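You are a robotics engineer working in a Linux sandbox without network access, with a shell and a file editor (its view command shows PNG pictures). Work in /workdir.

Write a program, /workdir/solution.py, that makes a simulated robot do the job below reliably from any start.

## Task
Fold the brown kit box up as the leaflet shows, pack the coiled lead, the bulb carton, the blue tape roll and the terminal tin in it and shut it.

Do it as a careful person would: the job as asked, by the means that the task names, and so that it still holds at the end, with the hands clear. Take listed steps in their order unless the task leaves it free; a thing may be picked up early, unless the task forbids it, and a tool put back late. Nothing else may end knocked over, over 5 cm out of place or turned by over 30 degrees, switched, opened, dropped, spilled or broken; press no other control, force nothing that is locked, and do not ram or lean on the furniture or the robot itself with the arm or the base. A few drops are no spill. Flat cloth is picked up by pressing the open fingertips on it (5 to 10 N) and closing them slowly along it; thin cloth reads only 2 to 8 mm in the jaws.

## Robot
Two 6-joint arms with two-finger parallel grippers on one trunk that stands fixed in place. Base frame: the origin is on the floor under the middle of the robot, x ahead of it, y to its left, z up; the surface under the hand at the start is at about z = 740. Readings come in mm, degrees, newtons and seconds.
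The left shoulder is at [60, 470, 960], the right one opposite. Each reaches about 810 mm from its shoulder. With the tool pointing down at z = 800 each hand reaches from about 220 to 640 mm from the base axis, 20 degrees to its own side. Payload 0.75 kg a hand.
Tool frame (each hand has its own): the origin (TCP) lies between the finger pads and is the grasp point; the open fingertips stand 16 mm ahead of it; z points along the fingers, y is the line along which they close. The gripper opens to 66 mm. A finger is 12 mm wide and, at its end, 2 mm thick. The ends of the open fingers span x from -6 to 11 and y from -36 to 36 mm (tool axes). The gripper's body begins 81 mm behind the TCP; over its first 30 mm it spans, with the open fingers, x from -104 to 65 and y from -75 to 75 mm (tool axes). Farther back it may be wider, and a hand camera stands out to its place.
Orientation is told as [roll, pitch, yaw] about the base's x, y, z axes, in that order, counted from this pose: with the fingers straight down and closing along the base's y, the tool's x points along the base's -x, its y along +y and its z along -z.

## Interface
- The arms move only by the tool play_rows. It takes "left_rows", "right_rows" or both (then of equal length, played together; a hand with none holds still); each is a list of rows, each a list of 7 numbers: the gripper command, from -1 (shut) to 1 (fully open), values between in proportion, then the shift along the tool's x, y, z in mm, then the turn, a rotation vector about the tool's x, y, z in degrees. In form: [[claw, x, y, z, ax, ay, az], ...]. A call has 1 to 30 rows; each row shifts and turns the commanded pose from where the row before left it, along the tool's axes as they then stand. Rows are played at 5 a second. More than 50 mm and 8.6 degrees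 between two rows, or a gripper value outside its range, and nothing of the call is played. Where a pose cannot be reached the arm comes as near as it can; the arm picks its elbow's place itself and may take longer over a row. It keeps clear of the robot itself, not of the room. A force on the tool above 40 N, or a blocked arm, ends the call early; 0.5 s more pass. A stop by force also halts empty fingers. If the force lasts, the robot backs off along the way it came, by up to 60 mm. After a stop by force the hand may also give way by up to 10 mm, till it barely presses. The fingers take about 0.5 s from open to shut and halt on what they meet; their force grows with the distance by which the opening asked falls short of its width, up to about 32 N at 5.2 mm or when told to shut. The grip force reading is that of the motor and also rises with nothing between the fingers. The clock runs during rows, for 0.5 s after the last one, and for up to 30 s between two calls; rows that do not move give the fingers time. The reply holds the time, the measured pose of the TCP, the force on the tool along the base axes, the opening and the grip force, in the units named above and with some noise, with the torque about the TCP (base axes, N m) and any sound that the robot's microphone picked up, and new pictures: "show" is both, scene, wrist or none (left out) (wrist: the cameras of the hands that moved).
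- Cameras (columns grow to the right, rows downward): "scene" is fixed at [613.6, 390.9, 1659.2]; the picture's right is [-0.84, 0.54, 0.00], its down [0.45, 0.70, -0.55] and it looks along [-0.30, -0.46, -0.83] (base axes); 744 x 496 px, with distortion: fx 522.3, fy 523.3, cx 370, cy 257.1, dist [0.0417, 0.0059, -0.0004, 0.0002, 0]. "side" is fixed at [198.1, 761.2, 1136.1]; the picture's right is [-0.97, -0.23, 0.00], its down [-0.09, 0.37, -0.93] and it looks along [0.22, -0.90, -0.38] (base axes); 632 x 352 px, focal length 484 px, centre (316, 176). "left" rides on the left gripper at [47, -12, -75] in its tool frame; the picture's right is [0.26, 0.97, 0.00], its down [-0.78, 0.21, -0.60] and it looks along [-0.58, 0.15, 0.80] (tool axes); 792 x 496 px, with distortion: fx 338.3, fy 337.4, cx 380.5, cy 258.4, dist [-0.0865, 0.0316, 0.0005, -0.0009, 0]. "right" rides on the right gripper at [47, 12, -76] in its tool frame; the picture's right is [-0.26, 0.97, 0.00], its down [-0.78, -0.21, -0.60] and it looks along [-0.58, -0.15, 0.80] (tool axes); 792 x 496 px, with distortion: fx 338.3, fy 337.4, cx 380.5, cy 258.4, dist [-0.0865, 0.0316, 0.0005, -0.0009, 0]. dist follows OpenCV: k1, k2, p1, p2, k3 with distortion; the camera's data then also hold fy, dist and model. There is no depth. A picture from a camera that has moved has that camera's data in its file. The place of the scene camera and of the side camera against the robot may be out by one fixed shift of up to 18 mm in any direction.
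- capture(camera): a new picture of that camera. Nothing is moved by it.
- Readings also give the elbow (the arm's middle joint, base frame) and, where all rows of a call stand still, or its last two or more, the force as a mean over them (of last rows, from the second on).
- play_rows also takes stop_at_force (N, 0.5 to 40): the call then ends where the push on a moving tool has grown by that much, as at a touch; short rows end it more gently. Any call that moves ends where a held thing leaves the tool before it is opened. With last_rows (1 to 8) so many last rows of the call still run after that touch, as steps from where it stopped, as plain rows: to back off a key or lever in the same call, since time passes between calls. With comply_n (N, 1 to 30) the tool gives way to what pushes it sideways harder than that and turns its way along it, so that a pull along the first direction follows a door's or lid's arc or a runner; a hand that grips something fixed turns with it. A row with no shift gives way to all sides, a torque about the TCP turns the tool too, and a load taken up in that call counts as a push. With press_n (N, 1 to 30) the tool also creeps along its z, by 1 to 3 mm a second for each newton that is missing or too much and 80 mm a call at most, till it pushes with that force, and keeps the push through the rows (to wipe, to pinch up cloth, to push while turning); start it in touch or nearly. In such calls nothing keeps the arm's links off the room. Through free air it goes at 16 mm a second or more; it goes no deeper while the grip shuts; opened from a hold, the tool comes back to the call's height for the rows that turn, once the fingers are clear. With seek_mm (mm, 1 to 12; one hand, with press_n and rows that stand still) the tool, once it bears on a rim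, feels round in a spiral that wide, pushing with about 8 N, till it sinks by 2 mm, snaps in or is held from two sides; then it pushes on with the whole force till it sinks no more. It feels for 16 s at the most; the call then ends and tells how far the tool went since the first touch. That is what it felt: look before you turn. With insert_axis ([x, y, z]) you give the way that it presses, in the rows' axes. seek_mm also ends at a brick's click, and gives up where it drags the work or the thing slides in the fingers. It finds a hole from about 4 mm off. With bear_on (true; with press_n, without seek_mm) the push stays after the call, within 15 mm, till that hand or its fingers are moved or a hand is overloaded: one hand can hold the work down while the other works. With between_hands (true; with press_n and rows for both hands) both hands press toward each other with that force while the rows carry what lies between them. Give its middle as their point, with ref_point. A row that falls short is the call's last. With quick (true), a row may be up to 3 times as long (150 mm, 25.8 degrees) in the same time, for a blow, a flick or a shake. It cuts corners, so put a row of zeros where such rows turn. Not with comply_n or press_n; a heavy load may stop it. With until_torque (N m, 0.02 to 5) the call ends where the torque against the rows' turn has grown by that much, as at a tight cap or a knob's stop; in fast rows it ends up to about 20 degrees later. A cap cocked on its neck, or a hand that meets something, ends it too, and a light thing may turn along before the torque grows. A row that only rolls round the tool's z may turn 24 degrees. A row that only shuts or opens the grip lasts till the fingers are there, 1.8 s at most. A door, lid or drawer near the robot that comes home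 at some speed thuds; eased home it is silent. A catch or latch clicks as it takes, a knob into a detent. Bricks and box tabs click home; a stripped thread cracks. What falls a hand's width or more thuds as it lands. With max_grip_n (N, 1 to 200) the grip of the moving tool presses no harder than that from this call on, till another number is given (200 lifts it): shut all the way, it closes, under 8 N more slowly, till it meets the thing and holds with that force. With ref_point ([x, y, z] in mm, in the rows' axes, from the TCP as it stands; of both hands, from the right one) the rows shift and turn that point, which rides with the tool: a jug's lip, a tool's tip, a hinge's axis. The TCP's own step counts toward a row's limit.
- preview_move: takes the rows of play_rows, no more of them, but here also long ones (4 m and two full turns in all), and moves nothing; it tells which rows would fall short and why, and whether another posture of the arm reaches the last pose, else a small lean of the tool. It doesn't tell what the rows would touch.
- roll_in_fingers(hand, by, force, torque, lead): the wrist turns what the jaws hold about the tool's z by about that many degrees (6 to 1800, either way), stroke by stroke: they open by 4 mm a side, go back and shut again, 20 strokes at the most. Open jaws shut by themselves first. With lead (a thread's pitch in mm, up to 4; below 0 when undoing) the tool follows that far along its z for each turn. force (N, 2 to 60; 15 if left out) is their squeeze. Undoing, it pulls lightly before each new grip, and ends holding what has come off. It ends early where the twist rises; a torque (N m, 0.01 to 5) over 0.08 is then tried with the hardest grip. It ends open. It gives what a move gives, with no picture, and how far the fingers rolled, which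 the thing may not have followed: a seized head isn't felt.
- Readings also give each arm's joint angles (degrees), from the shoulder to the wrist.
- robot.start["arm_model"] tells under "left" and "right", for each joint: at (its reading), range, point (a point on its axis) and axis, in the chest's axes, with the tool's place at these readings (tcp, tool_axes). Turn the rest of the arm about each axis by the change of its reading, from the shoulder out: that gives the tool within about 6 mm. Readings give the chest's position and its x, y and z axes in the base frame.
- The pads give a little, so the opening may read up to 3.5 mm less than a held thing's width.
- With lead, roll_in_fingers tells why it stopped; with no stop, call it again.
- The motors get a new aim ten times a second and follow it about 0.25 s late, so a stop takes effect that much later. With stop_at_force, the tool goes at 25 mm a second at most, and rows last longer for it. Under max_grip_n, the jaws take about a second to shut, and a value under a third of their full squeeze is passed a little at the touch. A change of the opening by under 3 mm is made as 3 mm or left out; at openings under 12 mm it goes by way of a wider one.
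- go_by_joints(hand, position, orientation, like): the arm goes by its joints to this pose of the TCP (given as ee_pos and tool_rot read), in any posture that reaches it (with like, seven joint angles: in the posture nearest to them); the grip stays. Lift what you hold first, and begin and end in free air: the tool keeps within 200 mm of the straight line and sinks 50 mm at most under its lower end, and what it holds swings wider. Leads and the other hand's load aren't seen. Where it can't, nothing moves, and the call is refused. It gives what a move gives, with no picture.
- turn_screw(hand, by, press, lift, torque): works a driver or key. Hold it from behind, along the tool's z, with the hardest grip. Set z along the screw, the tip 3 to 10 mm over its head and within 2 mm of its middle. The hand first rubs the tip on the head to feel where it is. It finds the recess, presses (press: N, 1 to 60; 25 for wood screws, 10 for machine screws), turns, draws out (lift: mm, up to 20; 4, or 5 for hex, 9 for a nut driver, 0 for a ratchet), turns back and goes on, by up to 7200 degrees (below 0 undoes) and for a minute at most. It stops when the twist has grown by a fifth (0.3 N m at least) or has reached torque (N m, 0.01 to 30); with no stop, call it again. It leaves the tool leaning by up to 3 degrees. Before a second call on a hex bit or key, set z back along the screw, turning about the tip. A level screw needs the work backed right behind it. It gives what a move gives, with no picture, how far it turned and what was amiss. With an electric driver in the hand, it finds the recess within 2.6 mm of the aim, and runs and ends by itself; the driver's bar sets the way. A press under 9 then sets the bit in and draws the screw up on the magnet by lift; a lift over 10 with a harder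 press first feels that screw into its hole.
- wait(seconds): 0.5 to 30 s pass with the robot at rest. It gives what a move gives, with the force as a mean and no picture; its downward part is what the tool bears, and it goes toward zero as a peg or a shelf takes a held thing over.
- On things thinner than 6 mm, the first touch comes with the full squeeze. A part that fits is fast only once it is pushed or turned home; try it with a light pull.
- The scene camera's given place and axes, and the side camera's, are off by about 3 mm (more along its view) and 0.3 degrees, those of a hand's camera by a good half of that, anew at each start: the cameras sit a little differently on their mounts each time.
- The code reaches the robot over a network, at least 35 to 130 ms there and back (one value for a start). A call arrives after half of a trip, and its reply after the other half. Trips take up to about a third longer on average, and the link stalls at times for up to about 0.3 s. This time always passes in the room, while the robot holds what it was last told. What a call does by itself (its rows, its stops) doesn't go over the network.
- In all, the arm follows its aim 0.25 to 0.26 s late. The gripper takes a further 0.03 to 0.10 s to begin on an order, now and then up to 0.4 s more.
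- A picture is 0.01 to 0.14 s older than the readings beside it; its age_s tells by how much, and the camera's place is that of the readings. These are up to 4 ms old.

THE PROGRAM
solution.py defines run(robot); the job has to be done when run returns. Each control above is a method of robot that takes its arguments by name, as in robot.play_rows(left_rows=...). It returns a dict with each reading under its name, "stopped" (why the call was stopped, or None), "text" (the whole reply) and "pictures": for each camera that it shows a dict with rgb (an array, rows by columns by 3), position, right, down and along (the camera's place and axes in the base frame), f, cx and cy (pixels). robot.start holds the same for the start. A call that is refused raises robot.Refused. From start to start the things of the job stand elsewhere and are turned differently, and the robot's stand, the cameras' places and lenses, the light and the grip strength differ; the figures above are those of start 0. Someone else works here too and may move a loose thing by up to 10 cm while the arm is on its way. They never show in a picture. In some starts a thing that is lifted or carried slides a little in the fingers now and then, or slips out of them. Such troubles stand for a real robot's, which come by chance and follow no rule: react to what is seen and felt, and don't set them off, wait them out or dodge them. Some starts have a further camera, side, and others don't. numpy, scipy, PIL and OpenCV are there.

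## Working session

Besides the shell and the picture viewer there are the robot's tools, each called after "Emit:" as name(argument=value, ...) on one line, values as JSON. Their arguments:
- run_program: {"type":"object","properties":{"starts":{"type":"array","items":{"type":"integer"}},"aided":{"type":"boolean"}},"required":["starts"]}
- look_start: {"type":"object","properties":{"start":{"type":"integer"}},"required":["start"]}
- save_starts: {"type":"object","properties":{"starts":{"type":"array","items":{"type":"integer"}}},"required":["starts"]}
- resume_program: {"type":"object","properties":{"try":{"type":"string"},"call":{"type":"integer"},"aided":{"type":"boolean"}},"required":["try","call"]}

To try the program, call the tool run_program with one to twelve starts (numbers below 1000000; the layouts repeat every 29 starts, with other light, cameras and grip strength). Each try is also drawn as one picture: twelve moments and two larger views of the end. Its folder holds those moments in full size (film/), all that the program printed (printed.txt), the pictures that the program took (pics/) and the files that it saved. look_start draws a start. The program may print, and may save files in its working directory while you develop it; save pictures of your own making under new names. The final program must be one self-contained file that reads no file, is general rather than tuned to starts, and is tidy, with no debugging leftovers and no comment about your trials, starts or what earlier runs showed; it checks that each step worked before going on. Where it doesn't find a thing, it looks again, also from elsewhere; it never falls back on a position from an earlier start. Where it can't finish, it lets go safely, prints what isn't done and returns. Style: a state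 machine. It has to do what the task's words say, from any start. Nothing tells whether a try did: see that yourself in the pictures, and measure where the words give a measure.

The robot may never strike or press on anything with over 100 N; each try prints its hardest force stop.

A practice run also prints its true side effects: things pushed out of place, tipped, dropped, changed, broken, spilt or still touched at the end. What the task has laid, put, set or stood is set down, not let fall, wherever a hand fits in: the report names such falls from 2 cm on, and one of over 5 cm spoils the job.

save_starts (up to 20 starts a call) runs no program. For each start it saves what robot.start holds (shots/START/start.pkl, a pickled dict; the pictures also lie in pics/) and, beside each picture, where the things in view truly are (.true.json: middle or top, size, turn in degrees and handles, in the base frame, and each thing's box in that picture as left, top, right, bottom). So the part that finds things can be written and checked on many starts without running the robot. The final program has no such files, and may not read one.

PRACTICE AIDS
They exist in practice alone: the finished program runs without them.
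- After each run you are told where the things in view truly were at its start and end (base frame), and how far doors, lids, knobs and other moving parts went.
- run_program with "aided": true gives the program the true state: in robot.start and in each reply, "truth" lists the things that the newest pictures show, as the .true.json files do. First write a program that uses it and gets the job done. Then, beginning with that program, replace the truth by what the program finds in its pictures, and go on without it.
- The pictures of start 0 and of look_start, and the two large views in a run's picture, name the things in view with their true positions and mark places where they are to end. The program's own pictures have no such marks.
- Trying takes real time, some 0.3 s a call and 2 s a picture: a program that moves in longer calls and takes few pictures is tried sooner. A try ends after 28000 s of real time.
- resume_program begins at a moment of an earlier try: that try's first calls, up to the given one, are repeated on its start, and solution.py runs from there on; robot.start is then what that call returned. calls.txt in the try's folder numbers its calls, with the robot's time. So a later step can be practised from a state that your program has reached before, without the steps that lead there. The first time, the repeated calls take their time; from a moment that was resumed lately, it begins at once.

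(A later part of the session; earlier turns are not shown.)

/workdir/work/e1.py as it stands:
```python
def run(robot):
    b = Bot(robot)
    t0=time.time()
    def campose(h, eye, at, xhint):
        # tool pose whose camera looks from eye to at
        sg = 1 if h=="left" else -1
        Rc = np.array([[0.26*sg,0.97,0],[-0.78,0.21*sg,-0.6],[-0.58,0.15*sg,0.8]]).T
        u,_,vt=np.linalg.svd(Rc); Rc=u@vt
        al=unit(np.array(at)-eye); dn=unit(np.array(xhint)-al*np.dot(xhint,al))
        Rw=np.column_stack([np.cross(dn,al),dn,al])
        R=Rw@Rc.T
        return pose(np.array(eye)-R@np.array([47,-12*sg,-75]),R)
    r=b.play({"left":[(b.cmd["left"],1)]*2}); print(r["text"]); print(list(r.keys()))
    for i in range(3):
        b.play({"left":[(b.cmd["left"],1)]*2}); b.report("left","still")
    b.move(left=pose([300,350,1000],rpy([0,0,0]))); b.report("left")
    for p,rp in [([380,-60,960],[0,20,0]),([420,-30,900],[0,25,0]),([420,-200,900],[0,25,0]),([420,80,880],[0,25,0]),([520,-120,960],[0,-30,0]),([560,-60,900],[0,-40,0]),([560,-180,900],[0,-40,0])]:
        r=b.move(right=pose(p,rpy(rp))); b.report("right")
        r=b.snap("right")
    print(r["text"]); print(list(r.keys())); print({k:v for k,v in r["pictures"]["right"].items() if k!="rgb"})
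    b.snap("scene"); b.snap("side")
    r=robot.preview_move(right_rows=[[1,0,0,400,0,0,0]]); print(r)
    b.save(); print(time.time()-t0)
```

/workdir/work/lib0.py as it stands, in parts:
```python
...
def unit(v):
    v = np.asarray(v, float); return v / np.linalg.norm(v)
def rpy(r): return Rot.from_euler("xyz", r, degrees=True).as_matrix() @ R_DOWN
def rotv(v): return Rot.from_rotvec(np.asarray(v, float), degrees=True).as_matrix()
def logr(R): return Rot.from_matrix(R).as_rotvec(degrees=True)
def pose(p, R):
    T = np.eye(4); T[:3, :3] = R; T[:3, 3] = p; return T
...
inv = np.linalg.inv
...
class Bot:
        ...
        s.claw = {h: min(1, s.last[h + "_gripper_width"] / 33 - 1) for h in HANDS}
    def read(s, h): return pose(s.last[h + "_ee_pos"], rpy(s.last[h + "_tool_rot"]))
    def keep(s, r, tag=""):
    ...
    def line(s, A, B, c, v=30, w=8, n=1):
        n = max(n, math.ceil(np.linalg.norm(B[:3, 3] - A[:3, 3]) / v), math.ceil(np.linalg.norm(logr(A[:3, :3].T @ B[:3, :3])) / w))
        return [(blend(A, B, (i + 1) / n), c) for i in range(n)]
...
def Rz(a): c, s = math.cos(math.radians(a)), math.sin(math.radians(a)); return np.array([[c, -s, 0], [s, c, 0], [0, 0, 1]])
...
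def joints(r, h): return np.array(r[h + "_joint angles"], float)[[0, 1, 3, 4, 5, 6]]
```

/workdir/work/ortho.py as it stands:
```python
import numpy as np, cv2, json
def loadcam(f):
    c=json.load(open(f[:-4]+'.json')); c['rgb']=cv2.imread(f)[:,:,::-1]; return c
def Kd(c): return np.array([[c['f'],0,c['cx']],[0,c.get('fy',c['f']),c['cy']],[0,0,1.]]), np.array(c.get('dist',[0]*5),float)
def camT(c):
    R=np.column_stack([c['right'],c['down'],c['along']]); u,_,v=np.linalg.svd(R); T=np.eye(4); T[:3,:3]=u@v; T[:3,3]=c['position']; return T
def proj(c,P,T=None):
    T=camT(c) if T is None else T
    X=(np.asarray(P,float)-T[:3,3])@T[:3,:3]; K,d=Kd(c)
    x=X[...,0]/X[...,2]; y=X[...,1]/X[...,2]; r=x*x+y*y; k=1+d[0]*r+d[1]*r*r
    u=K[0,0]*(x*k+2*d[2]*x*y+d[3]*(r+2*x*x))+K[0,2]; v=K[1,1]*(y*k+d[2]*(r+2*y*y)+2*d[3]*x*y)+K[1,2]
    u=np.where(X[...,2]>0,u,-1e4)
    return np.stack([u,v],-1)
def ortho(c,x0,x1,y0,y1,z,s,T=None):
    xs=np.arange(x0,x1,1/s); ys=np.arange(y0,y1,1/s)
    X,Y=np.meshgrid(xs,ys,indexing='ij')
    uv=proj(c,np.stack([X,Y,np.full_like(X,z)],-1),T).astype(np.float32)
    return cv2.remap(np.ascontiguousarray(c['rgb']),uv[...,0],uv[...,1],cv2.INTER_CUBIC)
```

Emit:
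run_program(starts=[5,10,12], aided=true)

```text
start 5: the program ran to its end; ended at 111 s after 42 calls; force stops 0; side effects: none; picture: runs/004_start5/film.png
truly, at the start (base frame, mm): brown kit box middle [413.0, 9.0, 741.0], turned 179.0 degrees; coiled lead middle [277.0, 240.0, 750.0], turned 178.0 degrees; brown kit box inside top [413.0, 8.0, 742.0], turned 179.0 degrees; bulb carton middle [526.0, 295.0, 754.0], turned -119.0 degrees; blue tape roll middle [604.0, 184.0, 749.0], turned 116.0 degrees; terminal tin middle [328.0, -432.0, 750.0], turned 172.0 degrees; brown kit box right back ear middle [299.0, -101.0, 741.0], turned to 0.0 degrees (shut 90.0, open 0.0); brown kit box back wall middle [411.0, -103.0, 741.0], turned to -0.0 degrees (shut 90.0, open 0.0); brown kit box inner wall middle [416.0, 179.0, 741.0], turned to -0.0 degrees (shut 90.0, open 0.0); brown kit box right side middle [300.0, 11.0, 741.0], turned to -0.0 degrees (shut 90.0, open 0.0); brown kit box right lid wing middle [306.0, -212.0, 741.0], turned to 0.0 degrees (shut 90.0, open 0.0); brown kit box wall top middle [415.0, 150.0, 741.0], turned to -0.0 degrees (shut 90.0, open 0.0); brown kit box lid middle [409.0, -210.0, 741.0], turned to 0.0 degrees (shut 90.0, open 0.0); brown kit box front wall middle [415.0, 121.0, 741.0], turned to -0.0 degrees (shut 90.0, open 0.0); brown kit box left front ear middle [527.0, 119.0, 741.0], turned to -0.0 degrees (shut 90.0, open 0.0); brown kit box left back ear middle [524.0, -104.0, 741.0], turned to 0.0 degrees (shut 90.0, open 0.0)
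truly, at the end (base frame, mm): brown kit box middle [413.0, 9.0, 741.0], turned 179.0 degrees; coiled lead middle [277.0, 240.0, 750.0], turned 178.0 degrees; brown kit box inside top [413.0, 8.0, 742.0], turned 179.0 degrees; bulb carton middle [526.0, 295.0, 754.0], turned -119.0 degrees; blue tape roll middle [604.0, 184.0, 749.0], turned 116.0 degrees; terminal tin middle [328.0, -432.0, 750.0], turned 172.0 degrees; brown kit box back wall middle [411.0, -103.0, 741.0], turned to -0.0 degrees (shut 90.0, open 0.0); brown kit box left side middle [526.0, 7.0, 741.0], turned to -0.0 degrees (shut 90.0, open 0.0); brown kit box right side middle [300.0, 11.0, 741.0], turned to -0.0 degrees (shut 90.0, open 0.0); brown kit box front wall middle [415.0, 121.0, 741.0], turned to -0.0 degrees (shut 90.0, open 0.0); brown kit box left back ear middle [524.0, -104.0, 741.0], turned to 0.0 degrees (shut 90.0, open 0.0); brown kit box right back ear middle [299.0, -101.0, 741.0], turned to 0.0 degrees (shut 90.0, open 0.0); brown kit box wall top middle [415.0, 150.0, 741.0], turned to -0.0 degrees (shut 90.0, open 0.0); brown kit box left front ear middle [527.0, 119.0, 741.0], turned to -0.0 degrees (shut 90.0, open 0.0); brown kit box right front ear middle [302.0, 123.0, 741.0], turned to -0.0 degrees (shut 90.0, open 0.0); brown kit box inner wall middle [416.0, 179.0, 741.0], turned to -0.0 degrees (shut 90.0, open 0.0)
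truly, parts that move: brown kit box right back ear turns from 90 (shut) to 0 (open) degrees: 0 at the start, 0 to 0 on the way, 0 at the end; brown kit box back wall turns from 90 (shut) to 0 (open) degrees: -0 at the start, -0 to -0 on the way, -0 at the end; brown kit box inner wall turns from 90 (shut) to 0 (open) degrees: -0 at the start, -0 to -0 on the way, -0 at the end; brown kit box right side turns from 90 (shut) to 0 (open) degrees: -0 at the start, -0 to -0 on the way, -0 at the end; brown kit box right lid wing turns from 90 (shut) to 0 (open) degrees: 0 at the start, 0 to 0 on the way, 0 at the end; brown kit box wall top turns from 90 (shut) to 0 (open) degrees: -0 at the start, -0 to -0 on the way, -0 at the end; brown kit box lid turns from 90 (shut) to 0 (open) degrees: 0 at the start, 0 to 0 on the way, 0 at the end; brown kit box front wall turns from 90 (shut) to 0 (open) degrees: -0 at the start, -0 to -0 on the way, -0 at the end
 -0.   0.1]
 right t 78.6 pos [348.6  40.4 879.4] err [  1.4  -2.  -11.5] rerr [-1.6  0.1 -0.2] F [5.7, 10.7, -1.6] w 66.0 q [60.3, 39.4, 0.0, 67.0, 0.9, 55.5, 79.3]
  ik [-0.  -0.   0.  -0.1  0.1  0. ]
 right t 80.3 pos [421.1 -24.5 919.9] err [ 1.  -1.6  1.8] rerr [-0.2 -0.1 -0.4] F [-9.1, -9.0, -1.5] w 66.0 q [46.6, 41.1, 0.0, 55.5, 13.0, 74.5, 29.0]
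  ik [ 0.  -0.   0.  -0.  -0.   0.1]
 right t 81.7 pos [383.3 -17.6 896.3] err [  0.7  -0.6 -11.6] rerr [-0.7  0.9 -0.2] F [9.7, 11.6, -1.1] w 66.0 q [52.7, 41.2, 0.0, 58.9, 5.1, 74.8, 10.9]
  ik [-0.  -0.2  0.1 -0.  -0.1 -0. ]
 right t 83.8 pos [452.8 -81.  881.7] err [-0.2 -0.1  2.8] rerr [-0.3 -0.  -0.3] F [-9.0, -7.2, -0.5] w 66.0 q [38.6, 40.1, 0.0, 65.3, 18.4, 69.2, -60.6]
  ik [ 0.  -0.  -0.  -0.   0.   0.1]
 right t 87.8 pos [422.  -25.7 875.6] err [  1.   -2.8 -12.2] rerr [-0.8  0.5  0.3] F [11.0, 9.4, -1.9] w 66.0 q [38.5, 47.6, 0.0, 59.0, 39.8, 74.0, 61.0]
  ik [-0.  -0.2  0.2 -0.  -0.1  0. ]
 right t 91.8 pos [336.1 -89.2 851. ] err [ 0.4 -0.5 -7.9] rerr [-0.8  0.3 -0.4] F [3.7, 8.4, -3.0] w 66.0 q [64.6, 31.9, 0.0, 88.5, -28.7, 64.3, -6.3]
  ik [ 0.  -0.   0.1 -0.   0.   0.1]
 right t 93.5 pos [321.7  30.2 903.3] err [-0.7 -3.4  2.3] rerr [-0.1 -0.3  0.5] F [-4.1, -10.4, -0.7] w 66.0 q [70.1, 40.3, 0.0, 61.9, -23.7, 71.0, 11.6]
  ik [ 0.  -0.1  0.3 -0.  -0.1  0.1]
 right t 96.3 pos [ 534.  -136.6  924.2] err [-0.4 -0.4  1.4] rerr [ 0.2 -0.  -0.5] F [-11.6, -6.1, -1.2] w 66.0 q [23.8, 46.0, 0.0, 51.2, 35.3, 80.3, -116.7]
  ik [ 0.  -0.1  0.1 -0.  -0.1  0. ]
 right t 98.4 pos [355.  -70.2 978.2] err [-0.4  2.2 -5.7] rerr [-0.2  0.4  0.4] F [5.0, 8.1, -1.3] w 66.0 q [57.7, 11.8, 0.0, 95.4, -14.4, 46.7, -67.1]
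  ik [ 0.  -0.1  0.1  0.1 -0.  -0. ]
 right t 103.2 pos [ 440.2 -156.7  998.7] err [ 1.4 -0.7 -4.8] rerr [-0.2  0.6  0.2] F [9.3, 4.7, 1.6] w 66.0 q [26.8, 32.1, 0.0, 61.4, 33.0, 95.4, 46.6]
  ik [-0.  -0.1  0.1  0.  -0.1  0. ]
 right t 105.4 pos [348.6 -85.4 865.1] err [-1.8 -0.3 -3.7] rerr [-0.5  0.8 -0.1] F [5.5, 6.4, -3.3] w 66.0 q [51.5, 20.7, 0.0, 103.3, 6.7, 35.6, 31.7]
  ik [ 0.  -0.   0.1 -0.1 -0.   0.2]
 right t 107.2 pos [ 416.9 -182.3  967.7] err [-1.4 -0.8  1.1] rerr [ 0.2 -0.5 -0.3] F [-8.3, -4.1, -1.1] w 66.0 q [28.4, 26.5, 0.0, 74.0, 24.5, 89.4, -4.7]
  ik [ 0.1 -0.1  0.2 -0.  -0.1 -0. ]
 right t 111.2 pos [416.1  -7.9 906.3] err [-0.3 -1.9  3. ] rerr [-0.2  0.1 -0. ] F [-5.3, -6.4, 1.4] w 66.0 q [47.7, 36.1, 0.0, 69.2, 16.7, 55.7, -115.5]
  ik [ 0.  -0.  -0.   0.   0.1  0. ]

start 10: the program ran to its end; ended at 121 s after 42 calls; force stops 0; side effects: none; picture: runs/004_start10/film.png
truly, at the start (base frame, mm): brown kit box middle [428.0, -61.0, 741.0], turned 176.0 degrees; coiled lead middle [399.0, 213.0, 750.0], turned -59.0 degrees; brown kit box inside top [427.0, -62.0, 742.0], turned 176.0 degrees; bulb carton middle [580.0, 147.0, 754.0], turned -100.0 degrees; blue tape roll middle [526.0, 322.0, 749.0], turned -30.0 degrees; terminal tin middle [455.0, -482.0, 750.0], turned -160.0 degrees; brown kit box inner wall middle [441.0, 109.0, 741.0], turned to -0.0 degrees (shut 90.0, open 0.0); brown kit box wall top middle [439.0, 80.0, 741.0], turned to -0.0 degrees (shut 90.0, open 0.0); brown kit box front wall middle [436.0, 51.0, 741.0], turned to -0.0 degrees (shut 90.0, open 0.0); brown kit box right front ear middle [324.0, 60.0, 741.0], turned to -0.0 degrees (shut 90.0, open 0.0); brown kit box right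 back ear middle [307.0, -163.0, 741.0], turned to 0.0 degrees (shut 90.0, open 0.0); brown kit box right side middle [315.0, -52.0, 741.0], turned to -0.0 degrees (shut 90.0, open 0.0); brown kit box left front ear middle [548.0, 42.0, 741.0], turned to -0.0 degrees (shut 90.0, open 0.0); brown kit box back wall middle [419.0, -172.0, 741.0], turned to -0.0 degrees (shut 90.0, open 0.0); brown kit box right lid wing middle [308.0, -275.0, 741.0], turned to 0.0 degrees (shut 90.0, open 0.0); brown kit box lid middle [411.0, -279.0, 741.0], turned to 0.0 degrees (shut 90.0, open 0.0)
truly, at the end (base frame, mm): brown kit box middle [428.0, -61.0, 741.0], turned 176.0 degrees; coiled lead middle [399.0, 213.0, 750.0], turned -59.0 degrees; brown kit box inside top [427.0, -62.0, 742.0], turned 176.0 degrees; bulb carton middle [580.0, 147.0, 754.0], turned -100.0 degrees; blue tape roll middle [526.0, 322.0, 749.0], turned -30.0 degrees; terminal tin middle [455.0, -482.0, 750.0], turned -160.0 degrees; brown kit box right side middle [315.0, -52.0, 741.0], turned to -0.0 degrees (shut 90.0, open 0.0); brown kit box front wall middle [436.0, 51.0, 741.0], turned to -0.0 degrees (shut 90.0, open 0.0); brown kit box right front ear middle [324.0, 60.0, 741.0], turned to -0.0 degrees (shut 90.0, open 0.0); brown kit box wall top middle [439.0, 80.0, 741.0], turned to -0.0 degrees (shut 90.0, open 0.0); brown kit box back wall middle [419.0, -172.0, 741.0], turned to -0.0 degrees (shut 90.0, open 0.0); brown kit box inner wall middle [441.0, 109.0, 741.0], turned to -0.0 degrees (shut 90.0, open 0.0); brown kit box right back ear middle [307.0, -163.0, 741.0], turned to 0.0 degrees (shut 90.0, open 0.0); brown kit box left side middle [540.0, -69.0, 741.0], turned to -0.0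 degrees (shut 90.0, open 0.0); brown kit box left front ear middle [548.0, 42.0, 741.0], turned to -0.0 degrees (shut 90.0, open 0.0); brown kit box left back ear middle [531.0, -180.0, 741.0], turned to 0.0 degrees (shut 90.0, open 0.0)
truly, parts that move: brown kit box inner wall turns from 90 (shut) to 0 (open) degrees: -0 at the start, -0 to -0 on the way, -0 at the end; brown kit box wall top turns from 90 (shut) to 0 (open) degrees: -0 at the start, -0 to -0 on the way, -0 at the end; brown kit box front wall turns from 90 (shut) to 0 (open) degrees: -0 at the start, -0 to -0 on the way, -0 at the end; brown kit box right front ear turns from 90 (shut) to 0 (open) degrees: -0 at the start, -0 to -0 on the way, -0 at the end; brown kit box right back ear turns from 90 (shut) to 0 (open) degrees: 0 at the start, 0 to 0 on the way, 0 at the end; brown kit box right side turns from 90 (shut) to 0 (open) degrees: -0 at the start, -0 to -0 on the way, -0 at the end; brown kit box left front ear turns from 90 (shut) to 0 (open) degrees: -0 at the start, -0 to -0 on the way, -0 at the end; brown kit box back wall turns from 90 (shut) to 0 (open) degrees: -0 at the start, -0 to -0 on the way, -0 at the end
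. ]
 right t 87.0 pos [423.3 -80.4 894.2] err [ 1.3 -0.8 -0. ] rerr [ 0.4 -0.  -0.5] F [-7.6, -7.7, -0.5] w 65.9 q [46.8, 36.2, 0.0, 68.1, 0.5, 70.9, -52.9]
  ik [ 0.  -0.2  0.2  0.1 -0.2 -0.1]
 right t 90.0 pos [313.8 -71.4 864.8] err [ 1.5  1.  -4.9] rerr [-0.1  0.4 -0.2] F [5.0, 7.7, -3.9] w 65.9 q [63.5, 17.3, 0.0, 113.8, -38.7, 23.3, 84.6]
  ik [ 0.  -0.1  0.2 -0.3 -0.1  0.4]
 right t 94.1 pos [ 357.   -59.5 1019.2] err [ 1.1 -1.2  0.9] rerr [ 0.2  0.1 -0.3] F [-3.8, -11.6, -4.7] w 65.9 q [64.5, 32.0, 0.0, 55.3, -27.5, 95.5, -70.6]
  ik [ 0.  -0.   0.1  0.1 -0.  -0. ]
 right t 97.5 pos [ 459.6 -227.9  876.4] err [1.5 1.8 5.8] rerr [ 0.2 -0.2  0.5] F [1.7, -0.4, 2.4] w 65.9 q [18.6, 33.7, 0.0, 82.2, 31.7, 76.4, -37.3]
  ik [-0.  -0.1  0.1  0.  -0.  -0.1]
 right t 98.7 pos [ 403.1 -158.2  861.1] err [-2.7  1.5 -7.3] rerr [-0.   1.3  0.2] F [8.8, 6.0, -2.8] w 65.9 q [30.8, 28.8, 0.0, 92.5, 31.5, 62.2, -31.4]
  ik [-0.  -0.1  0.1  0.  -0.  -0.1]
 right t 101.8 pos [ 500.  -209.3  935.5] err [-3.5 -0.3  0.6] rerr [ 0.3  0.4 -0.2] F [-9.3, -2.3, -1.7] w 65.9 q [19.1, 28.5, 0.0, 78.8, 33.0, 69.7, -124.6]
  ik [ 0.  -0.1  0.1  0.1  0.  -0. ]
 right t 104.1 pos [386.  -49.1 885.5] err [-2.2  1.4 -0.4] rerr [0.4 0.5 0.4] F [-6.3, -10.6, -1.2] w 65.9 q [60.9, 43.4, 0.0, 60.0, -23.9, 82.0, -95.7]
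  ik [-0.  -0.1  0.1  0.   0.  -0. ]
 right t 105.9 pos [ 448.3 -115.1  875.3] err [ 1.5 -2.6 -9.1] rerr [-0.8  0.8  0. ] F [9.6, 8.2, -2.1] w 65.9 q [40.6, 31.0, 0.0, 81.9, 5.9, 54.4, -89.6]
  ik [-0.  -0.1  0.2  0.1 -0.1  0. ]
 right t 107.9 pos [ 409.3 -216.3  932. ] err [ 2.4  2.  -5. ] rerr [0.  0.7 0.4] F [7.1, 5.5, -1.1] w 65.9 q [36.3, 13.6, 0.0, 97.3, -0.8, 62.5, -36.6]
  ik [-0.  -0.1  0.1  0.1 -0.1 -0. ]
 right t 110.7 pos [358.5 -19.  905.4] err [-1.6  1.3  2. ] rerr [ 0.1  0.1 -0.3] F [-4.6, -13.1, -0.6] w 65.9 q [68.8, 50.4, 0.0, 47.5, -35.2, 94.5, -80.8]
  ik [-0.  -0.1  0.1 -0.  -0.   0.1]
 right t 114.4 pos [ 454.4 -194.8  928.8] err [  3.7  -1.6 -11.4] rerr [-0.6  1.4  0.2] F [13.9, 6.7, 0.2] w 65.9 q [25.8, 38.9, 0.0, 61.0, 22.6, 97.1, -26.2]
  ik [-0.  -0.1  0.1  0.  -0.   0. ]
 right t 117.6 pos [ 439.2 -161.4  855.5] err [-1.1 -0.6 -8.3] rerr [-0.1  1.1  0.5] F [10.2, 3.3, -3.1] w 65.9 q [24.7, 32.8, 0.0, 91.0, 44.5, 60.8, 50.8]
  ik [-0.  -0.1  0.1 -0.1  0.1  0.1]
 right t 121.1 pos [385.1 -24.9 881.1] err [1.  0.3 1.8] rerr [-0.   0.5 -0.3] F [-7.8, -9.9, -0.7] w 65.9 q [51.4, 42.4, 0.0, 59.7, 6.9, 74.9, -4.5]
  ik [ 0.  -0.1  0.  -0.  -0.   0. ]

start 12: the program ran to its end; ended at 128 s after 42 calls; force stops 0; side effects: none; picture: runs/004_start12/film.png
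truly, at the start (base frame, mm): brown kit box middle [450.0, -6.0, 741.0], turned 175.0 degrees; coiled lead middle [327.0, 243.0, 750.0], turned 127.0 degrees; brown kit box inside top [450.0, -7.0, 742.0], turned 175.0 degrees; bulb carton middle [474.0, 239.0, 754.0], turned -19.0 degrees; blue tape roll middle [606.0, 195.0, 749.0], turned 130.0 degrees; terminal tin middle [329.0, -427.0, 750.0], turned -106.0 degrees; brown kit box inner wall middle [464.0, 164.0, 741.0], turned to -0.0 degrees (shut 90.0, open 0.0); brown kit box right back ear middle [329.0, -107.0, 741.0], turned to 0.0 degrees (shut 90.0, open 0.0); brown kit box wall top middle [462.0, 135.0, 741.0], turned to -0.0 degrees (shut 90.0, open 0.0); brown kit box back wall middle [440.0, -117.0, 741.0], turned to -0.0 degrees (shut 90.0, open 0.0); brown kit box right lid wing middle [329.0, -219.0, 741.0], turned to 0.0 degrees (shut 90.0, open 0.0); brown kit box right side middle [338.0, 4.0, 741.0], turned to -0.0 degrees (shut 90.0, open 0.0); brown kit box front wall middle [459.0, 106.0, 741.0], turned to -0.0 degrees (shut 90.0, open 0.0); brown kit box right front ear middle [347.0, 115.0, 741.0], turned to -0.0 degrees (shut 90.0, open 0.0); brown kit box lid middle [432.0, -224.0, 741.0], turned to 0.0 degrees (shut 90.0, open 0.0); brown kit box left front ear middle [571.0, 97.0, 741.0], turned to -0.0 degrees (shut 90.0, open 0.0)
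truly, at the end (base frame, mm): brown kit box middle [450.0, -6.0, 741.0], turned 175.0 degrees; coiled lead middle [327.0, 243.0, 750.0], turned 127.0 degrees; brown kit box inside top [450.0, -7.0, 742.0], turned 175.0 degrees; bulb carton middle [474.0, 239.0, 754.0], turned -19.0 degrees; blue tape roll middle [606.0, 195.0, 749.0], turned 130.0 degrees; terminal tin middle [329.0, -427.0, 750.0], turned -106.0 degrees; brown kit box right side middle [338.0, 4.0, 741.0], turned to -0.0 degrees (shut 90.0, open 0.0); brown kit box right back ear middle [329.0, -107.0, 741.0], turned to 0.0 degrees (shut 90.0, open 0.0); brown kit box right front ear middle [347.0, 115.0, 741.0], turned to -0.0 degrees (shut 90.0, open 0.0); brown kit box back wall middle [440.0, -117.0, 741.0], turned to -0.0 degrees (shut 90.0, open 0.0); brown kit box front wall middle [459.0, 106.0, 741.0], turned to -0.0 degrees (shut 90.0, open 0.0); brown kit box wall top middle [462.0, 135.0, 741.0], turned to -0.0 degrees (shut 90.0, open 0.0); brown kit box right lid wing middle [329.0, -219.0, 741.0], turned to 0.0 degrees (shut 90.0, open 0.0); brown kit box inner wall middle [464.0, 164.0, 741.0], turned to -0.0 degrees (shut 90.0, open 0.0); brown kit box left side middle [562.0, -15.0, 741.0], turned to -0.0 degrees (shut 90.0, open 0.0); brown kit box lid middle [432.0, -224.0, 741.0], turned to 0.0 degrees (shut 90.0, open 0.0)
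truly, parts that move: brown kit box inner wall turns from 90 (shut) to 0 (open) degrees: -0 at the start, -0 to -0 on the way, -0 at the end; brown kit box right back ear turns from 90 (shut) to 0 (open) degrees: 0 at the start, 0 to 0 on the way, 0 at the end; brown kit box wall top turns from 90 (shut) to 0 (open) degrees: -0 at the start, -0 to -0 on the way, -0 at the end; brown kit box back wall turns from 90 (shut) to 0 (open) degrees: -0 at the start, -0 to -0 on the way, -0 at the end; brown kit box right lid wing turns from 90 (shut) to 0 (open) degrees: 0 at the start, 0 to 0 on the way, 0 at the end; brown kit box right side turns from 90 (shut) to 0 (open) degrees: -0 at the start, -0 to -0 on the way, -0 at the end; brown kit box front wall turns from 90 (shut) to 0 (open) degrees: -0 at the start, -0 to -0 on the way, -0 at the end; brown kit box right front ear turns from 90 (shut) to 0 (open) degrees: -0 at the start, -0 to -0 on the way, -0 at the end
  0. ]
 right t 92.7 pos [358.8   1.6 995. ] err [-1.9  2.1 -9.1] rerr [-0.7  0.6  0.4] F [-2.0, -5.4, -3.0] w 66.0 q [68.9, 32.5, 0.0, 61.7, -34.2, 75.8, -80.5]
  ik [-0.  -0.1  0.3 -0.  -0.1  0.1]
 right t 96.3 pos [430.5 -16.  892.1] err [1.6 1.9 3.7] rerr [-0.2 -0.1  0.2] F [2.3, 3.4, 2.4] w 66.0 q [51.0, 37.6, 0.0, 68.1, -0.9, 54.7, 2.5]
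  ik [ 0.  -0.2  0.2  0.  -0.2  0. ]
 right t 99.3 pos [292.1 -61.8 986. ] err [ 1.   2.3 -4.2] rerr [-0.4  0.1 -0.1] F [3.9, 7.6, 0.1] w 66.0 q [64.2, 5.9, 0.0, 102.1, -13.0, 44.5, 117.7]
  ik [ 0.  -0.1  0.1  0.   0.   0. ]
 right t 101.8 pos [460.8 -64.8 896.3] err [-0.8 -0.4 -0. ] rerr [-0.1  0.4 -0.8] F [-11.8, -8.9, -1.5] w 66.0 q [37.4, 45.9, 0.0, 53.0, 23.7, 78.7, 2.4]
  ik [-0.  -0.1  0.2 -0.  -0.1  0. ]
 right t 105.4 pos [352.3   3.6 876.1] err [ -1.1  -0.  -10.7] rerr [-1.2  0.5 -0.5] F [5.4, 14.4, -2.4] w 66.0 q [68.3, 44.5, 0.0, 61.2, -30.2, 74.4, -57.9]
  ik [ 0.  -0.1  0.2  0.  -0.1  0.1]
 right t 108.4 pos [ 419.2 -129.3  879.2] err [ 0.3  0.1 -7.1] rerr [-0.9  0.6  0.5] F [6.4, 8.4, -1.0] w 66.0 q [48.1, 28.3, 0.0, 85.8, -13.4, 59.3, 6.8]
  ik [-0.  -0.1  0.1  0.  -0.1  0. ]
 right t 111.2 pos [ 462.1 -160.6  927.3] err [-3.   0.4  1. ] rerr [ 0.2  0.  -0.2] F [-9.2, -5.5, -2.1] w 66.0 q [34.3, 29.3, 0.0, 73.9, 8.8, 72.4, -94.5]
  ik [-0.  -0.1  0.1 -0.  -0.   0.1]
 right t 112.8 pos [ 444.2 -138.4  980. ] err [ 1.2  1.2 -6.6] rerr [-0.2  0.9 -0.4] F [9.2, 7.0, 0.7] w 66.0 q [40.7, 17.3, 0.0, 84.4, 0.3, 58.6, -113.7]
  ik [-0.  -0.   0.   0.  -0.  -0.1]
 right t 117.3 pos [ 436.  -176.7  934.4] err [ 0.1  1.  -7.1] rerr [-0.2  1.1  0.6] F [10.4, 4.2, -0.8] w 66.0 q [22.8, 24.9, 0.0, 88.0, 41.2, 71.2, -0.5]
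  ik [ 0.  -0.2  0.2  0.  -0.1  0.1]
 right t 121.2 pos [ 394.  -120.3  901. ] err [ 1.1  1.5 -5.1] rerr [-0.4  0.9  0.2] F [6.6, 7.5, -1.6] w 66.0 q [43.2, 14.6, 0.0, 108.2, 16.0, 28.7, -87.2]
  ik [-0.  -0.1  0.1  0.  -0.  -0. ]
 right t 123.2 pos [ 386.1 -104.1  885.6] err [-0.7 -2.   1.9] rerr [ 0.   0.1 -0.1] F [-5.6, -6.2, -0.3] w 66.0 q [47.5, 17.6, 0.0, 105.7, 3.9, 29.5, -22.9]
  ik [ 0.  -0.   0.1  0.  -0.1  0. ]
 right t 124.8 pos [445.4 -26.8 894. ] err [ 1.4 -2.2 -0.2] rerr [ 0.4  0.4 -0.8] F [-10.7, -11.3, -2.1] w 66.0 q [48.8, 51.2, 0.0, 40.4, 0.6, 83.7, -50.6]
  ik [-0.  -0.1  0.2  0.1 -0.1  0.1]
 right t 127.7 pos [335.8 -17.1 862.4] err [ 1.5  0.3 -7.3] rerr [-0.5  0.6 -0.6] F [5.0, 9.7, -2.2] w 66.0 q [64.2, 26.4, 0.0, 98.7, -32.0, 29.1, 77.8]
  ik [ 0.  -0.1  0.2 -0.2 -0.1  0.2]
```

```bash
cd /workdir; cat > work/flat.py <<'E'
import sys; sys.path.insert(0,'/workdir/work')
from lib0 import *
from ortho import Kd,camT,proj,loadcam,ortho
from scipy.ndimage import map_coordinates
from scipy.optimize import least_squares
HALF=[(0,-193.5),(30,-193.5),(32,-195.3),(60,-195.3),(62,-193.5),(80,-193.5),(82,-143),(87,-141.5),(128,-141.5),(138,-122),(138.5,-83),(138.5,83),(138,122),(128,141.5),(87,141.5),(82.3,144),(100,154),(115,171),(125,192),(125,279),(82.3,295),(78,301),(66,344),(0,344)]
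def outline(H=HALF,step=5,skip=2.0):
    P=[];N=[];I=[]
    for sg in (1,-1):
        for i,(a,b) in enumerate(zip(H[:-1],H[1:])):
            a=np.array(a,float);b=np.array(b,float);L=np.linalg.norm(b-a)
            if L<12: continue
            t=(b-a)/L; n=np.array([t[1],-t[0]])
            for s in np.linspace(skip,L-skip,max(2,int(L/step))):
                p=a+t*s; P.append([sg*p[0],p[1],0]); N.append([sg*n[0],n[1],0]); I.append((i,s/L,sg))
    return np.array(P),np.array(N),np.array(I)
def maps(c):
    im=cv2.GaussianBlur(c['rgb'].astype(np.float32),(0,0),0.8)
    return im
def edges(c,im,Tc,P,N,rng):
    uv=proj(c,P,Tc); n=proj(c,P+N*0.5,Tc)-uv
    T=np.cross([0,0,1],N); t=proj(c,P+T*0.5,Tc)-uv; t/=np.linalg.norm(t,axis=1)[:,None]+1e-9
    m=np.stack([t[:,1],-t[:,0]],1); m*=np.sign((m*n).sum(1))[:,None]
    s=np.arange(-rng-3,rng+3.01,0.5)
    Q=uv[:,None]+m[:,None]*s[None,:,None]
    col=np.stack([map_coordinates(im[...,k],[Q[...,1],Q[...,0]],order=1,cval=0) for k in range(3)],-1)
    br=(col[...,0]-col[...,2]); lum=col.mean(-1); ch=br/(lum+1)
    g=(br[:,:-4]-br[:,4:])[:,4:-4]
    k=g.argmax(1); j=np.arange(len(P))
    gm=g[j,k]; ok=(k>0)&(k<g.shape[1]-1)
    a=g[j,np.clip(k-1,0,None)];b=g[j,np.clip(k+1,None,g.shape[1]-1)]
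    d=s[k+6]+0.5*0.5*(a-b)/(a-2*gm+b-1e-9)
    ok&=(gm>10)&(lum[j,k+12]>50)&(lum[j,k]>50)&(ch[j,k]>0.35)&(ch[j,k+12]<ch[j,k]-0.2)
    return uv+m*d[:,None],m,ok
def delta(T,x):
    return T@pose(x[:3],rotv(x[3:]))
def fit(c,Tc,P,N,rngs=(40,20,8,4,3)):
    im=maps(c); T0=Tc
    for rng in rngs:
        e,m,ok=edges(c,im,Tc,P,N,rng)
        f=lambda x: np.r_[((proj(c,P[ok],delta(T0,x))-e[ok])*m[ok]).sum(1),x[:3]/30,x[3:]/6]
        D=inv(T0)@Tc
        r=least_squares(f,np.r_[D[:3,3],logr(D[:3,:3])],loss='cauchy',f_scale=max(0.6,rng/6))
        Tc=delta(T0,r.x)
    return Tc,r.fun[:-6],ok,e,m
def boxT(t): return pose([t['centre'][0],t['centre'][1],741.5],Rz(t['yaw']))
if __name__=='__main__':
    import glob
    P,N,I=outline(); out=[]
    for run in sorted(glob.glob('runs/004_*')):
        log=pickle.load(open(run+'/log.pkl','rb'))
        Tb=None
        for tag,r,cmd in log:
            for t in r.get('truth',[]):
                if t['name']=='brown kit box': Tb=boxT(t)
        for tag,r,cmd in log:
            for h,c in r['pictures'].items():
                T0=inv(Tb)@camT(c)
                Tc,res,ok,e,m=fit(c,T0,P,N)
                out.append(dict(run=run,h=h,c=c,Tb=Tb,Tc=Tc,q=joints(r,h),read=pose(r[h+'_ee_pos'],rpy(r[h+'_tool_rot'])),ok=ok,e=e,m=m,res=res,cmd=cmd[h]))
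    pickle.dump(out,open('work/cal.pkl','wb'))
    for o in out[:14]:
        Tw=o['Tb']@o['Tc']; D=Tw@inv(camT(o['c'])); Tt=D@o['read']
        print(o['h'],o['ok'].sum(),'med %.2f'%np.median(abs(o['res'])),'tcp',Tt[:3,3]-o['read'][:3,3],'rot',logr(D[:3,:3]),'tool',logr(o['read'][:3,:3].T@Tt[:3,:3]),o['q'])
E
python3 work/flat.py
```

```text
left 2 med 1.44 tcp [0. 0. 0.] rot [ 0. -0. -0.] tool [-0. -0.  0.] [55.4 48.3 35.7  6.9 92.5 73. ]
left 9 med 1.48 tcp [-0.  0. -0.] rot [ 0.  0. -0.] tool [ 0.  0. -0.] [ 29.8  30.2  73.9  32.9  71.9 -30.5]
left 36 med 1.67 tcp [0. 0. 0.] rot [ 0. -0. -0.] tool [-0. -0.  0.] [48.  39.4 56.8 19.4 62.5 89.2]
left 56 med 1.84 tcp [-0. -0. -0.] rot [ 0.  0. -0.] tool [ 0. -0.  0.] [ 72.2  31.9  92.8 -47.6  54.6  19.7]
left 5 med 0.25 tcp [ 0. -0.  0.] rot [-0.  0. -0.] tool [ 0. -0.  0.] [  35.7   37.3   62.4   21.3   71.9 -105.8]
left 38 med 1.00 tcp [-0.  0. -0.] rot [ 0.  0. -0.] tool [ 0. -0.  0.] [ 54.5  13.1  97.1  -8.3  35.5 -94.8]
left 36 med 0.73 tcp [0. 0. 0.] rot [ 0. -0.  0.] tool [-0.  0. -0.] [ 68.6  47.2  57.5 -31.6  55.8 -57.5]
left 7 med 1.71 tcp [-0.  0.  0.] rot [ 0. -0.  0.] tool [-0. -0. -0.] [ 68.   47.8  63.6 -35.7  54.5 112.5]
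left 29 med 1.46 tcp [-0.  0. -0.] rot [0. 0. 0.] tool [-0.  0. -0.] [49.4 28.1 80.3  8.  52.9 17.1]
left 31 med 0.72 tcp [0. 0. 0.] rot [ 0. -0. -0.] tool [-0. -0.  0.] [49.6 54.8 30.8 23.7 81.4 66.6]
left 14 med 0.62 tcp [ 0. -0.  0.] rot [ 0. -0. -0.] tool [-0. -0.  0.] [ 44.7  41.7  71.8  28.2  51.2 -21.1]
left 38 med 0.92 tcp [0. 0. 0.] rot [-0. -0.  0.] tool [-0.  0. -0.] [ 72.8  21.1  80.4 -32.5  71.7 -35.8]
left 8 med 2.38 tcp [0. 0. 0.] rot [ 0. -0.  0.] tool [-0. -0. -0.] [63.6 45.7 57.7 -6.9 58.9 76.9]
left 8 med 1.20 tcp [-0.  0. -0.] rot [0. 0. 0.] tool [0. 0. 0.] [ 61.3  39.7  61.9 -14.   67.4 -97.7]
```

```bash
cd /workdir; python3 - <<'E'
s=open('work/flat.py').read()
s=s.replace("""        r=least_squares(f,np.r_[D[:3,3],logr(D[:3,:3])],loss='cauchy',f_scale=max(0.6,rng/6))
        Tc=delta(T0,r.x)
    return Tc,r.fun[:-6],ok,e,m""","""        x,r=irls(f,np.r_[D[:3,3],logr(D[:3,:3])],max(0.6,rng/6),6)
        Tc=delta(T0,x)
    return Tc,r[:-6],ok,e,m""")
s=s.replace("def delta(","""def irls(f,x,sc,nprior,it=6):
    for k in range(it):
        r=f(x); J=np.stack([(f(x+d*1e-3)-r)/1e-3 for d in np.eye(len(x))],1)
        w=1/(1+(r/(sc*max(1,4-k)))**2); w[len(w)-nprior:]=1
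        x=x-np.linalg.solve(J.T@(J*w[:,None])+1e-6*np.eye(len(x)),J.T@(w*r))
    return x,f(x)
def delta(""").replace("rngs=(40,20,8,4,3)","rngs=(50,30,15,8,4,3)").replace("out[:14]","out[:40:2]")
open('work/flat.py','w').write(s)
E
python3 work/flat.py
```

```text
left 129 med 0.27 tcp [  0.7   0.3 -10.3] rot [ 2.2 -2.3 -0.4] tool [-1.4 -2.8  0.6] [55.4 48.3 35.7  6.9 92.5 73. ]
left 145 med 0.36 tcp [ -1.   -0.7 -10. ] rot [ 2.  -1.9 -0.8] tool [-0.3 -2.3  1.6] [48.  39.4 56.8 19.4 62.5 89.2]
left 183 med 0.26 tcp [-0.4 -3.  -8.7] rot [ 2.3 -1.1 -0.7] tool [1.2 2.1 0.9] [  35.7   37.3   62.4   21.3   71.9 -105.8]
left 140 med 0.45 tcp [ 4.8 -6.6 -2.3] rot [ 2.2 -1.8 -0.9] tool [0.  2.  2.3] [ 68.6  47.2  57.5 -31.6  55.8 -57.5]
left 107 med 0.24 tcp [ 1.1 -3.6 -6.8] rot [ 2.4 -1.7 -0.7] tool [-2.6 -0.1  1.5] [49.4 28.1 80.3  8.  52.9 17.1]
left 147 med 0.54 tcp [-4.1 -6.  -6.7] rot [ 2.7 -1.8 -0.6] tool [-2.8  1.3  1.2] [ 44.7  41.7  71.8  28.2  51.2 -21.1]
left 116 med 0.26 tcp [ 3.4  0.2 -7.9] rot [ 1.8 -2.4 -1.4] tool [-1.  -2.2  2.3] [63.6 45.7 57.7 -6.9 58.9 76.9]
left 199 med 0.41 tcp [ 2.7 -3.6 -8. ] rot [ 2.6 -0.7 -1.1] tool [-2.7  1.1  0.5] [38.7 38.5 60.6 27.3 81.3  2.8]
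left 198 med 0.31 tcp [ 1.2 -9.3 -3.3] rot [ 2.1 -2.1 -1. ] tool [-1.   1.8  2.3] [ 64.3  27.1  92.9 -34.2  39.3 -30.3]
left 141 med 0.19 tcp [ 5.5 -2.9 -4. ] rot [ 1.7 -2.1 -1.2] tool [ 0.  -2.   2.1] [ 74.4  38.7  74.8 -31.   55.2 114.1]
right 141 med 0.28 tcp [ 0.4 -6.3 -0.7] rot [ 0.6  2.1 -0.3] tool [-1.9  1.1  0.4] [ 45.2  17.1 102.3 -13.4  52.7   6.1]
right 153 med 0.26 tcp [ 3.5 -6.5  0.1] rot [1.2 2.5 0.9] tool [ 0.1 -2.9  0.1] [  36.3    7.7   97.8    2.2   54.9 -119.3]
right 142 med 0.19 tcp [ 3.  -5.4  1.9] rot [ 1.   1.8 -0. ] tool [-0.9 -1.5  1. ] [ 38.8   5.8 120.7  22.5  25.9 -96.9]
right 134 med 0.22 tcp [ 2.8 -6.  -0.5] rot [ 0.5  1.3 -0. ] tool [-1.2  0.1  0.6] [ 44.   10.9 117.3   7.6  25.8 -29.7]
right 87 med 0.14 tcp [ 12.4 -11.7  -0.6] rot [-0.5  1.3 -0.9] tool [0.7 1.2 1. ] [ 63.5  17.3 113.8 -38.7  23.3  84.6]
right 136 med 0.36 tcp [ 3.6 -1.5  8.7] rot [2.8 0.8 0.3] tool [-2.6 -1.1 -0.8] [ 18.6  33.7  82.2  31.7  76.4 -37.3]
right 152 med 0.30 tcp [ 6.6 -2.7  5.5] rot [2.5 1.4 1.4] tool [ 0.2 -3.1 -0.7] [  19.1   28.5   78.8   33.    69.7 -124.6]
right 119 med 0.22 tcp [ 1.8 -5.8  2.7] rot [0.9 2.2 0.4] tool [-1.2 -2.1  0.2] [ 40.6  31.   81.9   5.9  54.4 -89.6]
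right 148 med 0.54 tcp [  1.6 -12.3  -1.1] rot [-0.3  3.6  0.3] tool [-1.4 -2.8 -1.7] [ 68.8  50.4  47.5 -35.2  94.5 -80.8]
right 110 med 0.57 tcp [12.4 -4.6  5.5] rot [3.5 1.8 0.4] tool [-0.7  3.9  0. ] [24.7 32.8 91.  44.5 60.8 50.8]
```

```bash
cd /workdir; cat > work/refine.py <<'E'
from flat import *
out=pickle.load(open('work/cal.pkl','rb'))
H=np.array(HALF,float)
for it in range(3):
    P,N,I=outline([tuple(x) for x in H])
    rows=[]
    for o in out:
        Tc,res,ok,e,m=fit(o['c'],o['Tc'],P,N,(6,4)); o.update(Tc=Tc,res=res,ok=ok,e=e,m=m,P=P)
        sc=((proj(o['c'],P+N,Tc)-proj(o['c'],P,Tc))*m).sum(1)
        vd=unit(Tc[:3,3])
        for k,r in zip(np.where(ok)[0],res): rows.append((I[k,0],I[k,1],-r/sc[k],I[k,2],unit(Tc[:3,3]-P[k])@N[k]))
    rows=np.array(rows)
    A=[];B=[]
    for i in np.unique(rows[:,0]).astype(int):
        t=unit(H[i+1]-H[i]); n=np.array([t[1],-t[0]]); R=rows[rows[:,0]==i]
        ms=[np.median(R[(R[:,1]>=a)&(R[:,1]<=a+.34),2]) for a in (0,.33,.66)]
        if it==2: print(i,H[i],H[i+1],np.round(ms,2),len(R),'toward %.2f away %.2f'%(np.median(R[R[:,4]>0.2,2]) if (R[:,4]>.2).any() else 9,np.median(R[R[:,4]<-0.2,2])))
        for s,mm in zip((.17,.5,.83),ms):
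            if np.isnan(mm): continue
            a=np.zeros(H.shape); a[i]=n*(1-s); a[i+1]=n*s; A.append(a.ravel()); B.append(mm)
    A=np.array(A); d=np.linalg.solve(A.T@A+0.05*np.eye(A.shape[1]),A.T@np.array(B)).reshape(-1,2); d[0,0]=d[-1,0]=0
    H+=d
print([tuple(np.round(x,1).tolist()) for x in H])
pickle.dump(out,open('work/cal2.pkl','wb'))
acc=0;n=0
for o in out:
    if o['Tc'][2,3]>260: continue
    im=ortho(o['c'],-150,150,-210,360,0,3,o['Tc']).astype(float)
    w=cv2.erode((im.mean(-1)>25).astype(np.uint8),np.ones((3,3)))
    w=w*(cv2.morphologyEx((im.mean(-1)<60).astype(np.uint8),cv2.MORPH_OPEN,np.ones((19,19)))==0)
    acc=acc+im*w[...,None]; n=n+w
o=(acc/(n[...,None]+1e-6)).astype(np.uint8)[:,:,::-1].copy()
cv2.imwrite('work/template.png',o)
for x in range(-140,150,20): cv2.putText(o,str(x),(0,(x+150)*3),0,0.4,(0,0,255),1); cv2.line(o,(30,(x+150)*3),(40,(x+150)*3),(0,0,255))
for y in range(-200,370,20): cv2.putText(o,str(y),((y+210)*3,12),0,0.4,(0,0,255),1); cv2.line(o,((y+210)*3,15),((y+210)*3,25),(0,0,255))
cv2.imwrite('work/a.png',o)
E
python3 work/refine.py 2>/dev/null
```

```text
0 [   0.  -193.3] [  30.  -193.4] [-0. -0. -0.] 690 toward -0.07 away -0.01
2 [  32.  -195.8] [  60.  -195.9] [ 0.  0. -0.] 545 toward 9.00 away -0.00
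4 [  62.  -194.4] [  80.5 -192.9] [ 0.2 -0.4  0.1] 339 toward 9.00 away -0.03
5 [  80.5 -192.9] [  83.4 -143.1] [ 0.  0. -0.] 1120 toward 0.00 away 0.04
7 [  87.  -141.5] [ 126.7 -141.4] [-0.2 -0.1 -0.2] 879 toward 0.05 away -0.17
8 [ 126.7 -141.4] [ 136.2 -122.3] [-0.3 -0.1 -0.2] 529 toward 9.00 away -0.20
9 [ 136.2 -122.3] [137.7 -82.2] [ 0.  -0.5 -1.1] 1050 toward -0.84 away -0.48
10 [137.7 -82.2] [137.6  82.1] [0.3 0.3 0.2] 4501 toward 0.13 away 0.26
11 [137.6  82.1] [135.9 123.2] [-1.  -0.5 -0. ] 1093 toward -0.51 away -0.46
12 [135.9 123.2] [126.5 142.2] [-0.2 -0.2 -0.3] 506 toward 9.00 away -0.24
13 [126.5 142.2] [ 87.  142.3] [-0.1 -0.1 -0.1] 829 toward 0.01 away -0.23
15 [ 82.4 143.7] [100.  152.2] [-0.1  0.9  0. ] 369 toward 0.34 away -0.05
16 [100.  152.2] [114.7 171.1] [-0.2  0.4 -0. ] 502 toward 0.37 away 0.11
17 [114.7 171.1] [126.3 193.4] [0.2 0.2 0. ] 569 toward 0.24 away 0.05
18 [126.3 193.4] [126.3 277.4] [0.  0.1 0. ] 1529 toward 0.03 away 0.04
19 [126.3 277.4] [ 82.2 294.7] [-0.1 -0.1 -0.1] 740 toward 9.00 away -0.11
21 [ 77.2 300.8] [ 65.5 344.4] [-0.  0. -0.] 596 toward 9.00 away -0.01
22 [ 65.5 344.4] [  0.  344.4] [0.1 0.1 0.1] 770 toward 9.00 away 0.13
[(0.0, -193.3), (30.0, -193.4), (32.0, -195.8), (60.0, -195.8), (62.0, -194.5), (80.5, -192.8), (83.3, -143.1), (87.0, -141.3), (126.5, -141.3), (135.9, -122.4), (137.4, -81.7), (137.4, 81.6), (135.6, 123.4), (126.2, 142.1), (87.0, 142.3), (82.5, 143.5), (99.7, 151.7), (114.9, 171.2), (126.4, 193.3), (126.3, 277.3), (82.2, 294.6), (77.2, 300.8), (65.5, 344.5), (0.0, 344.5)]
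```

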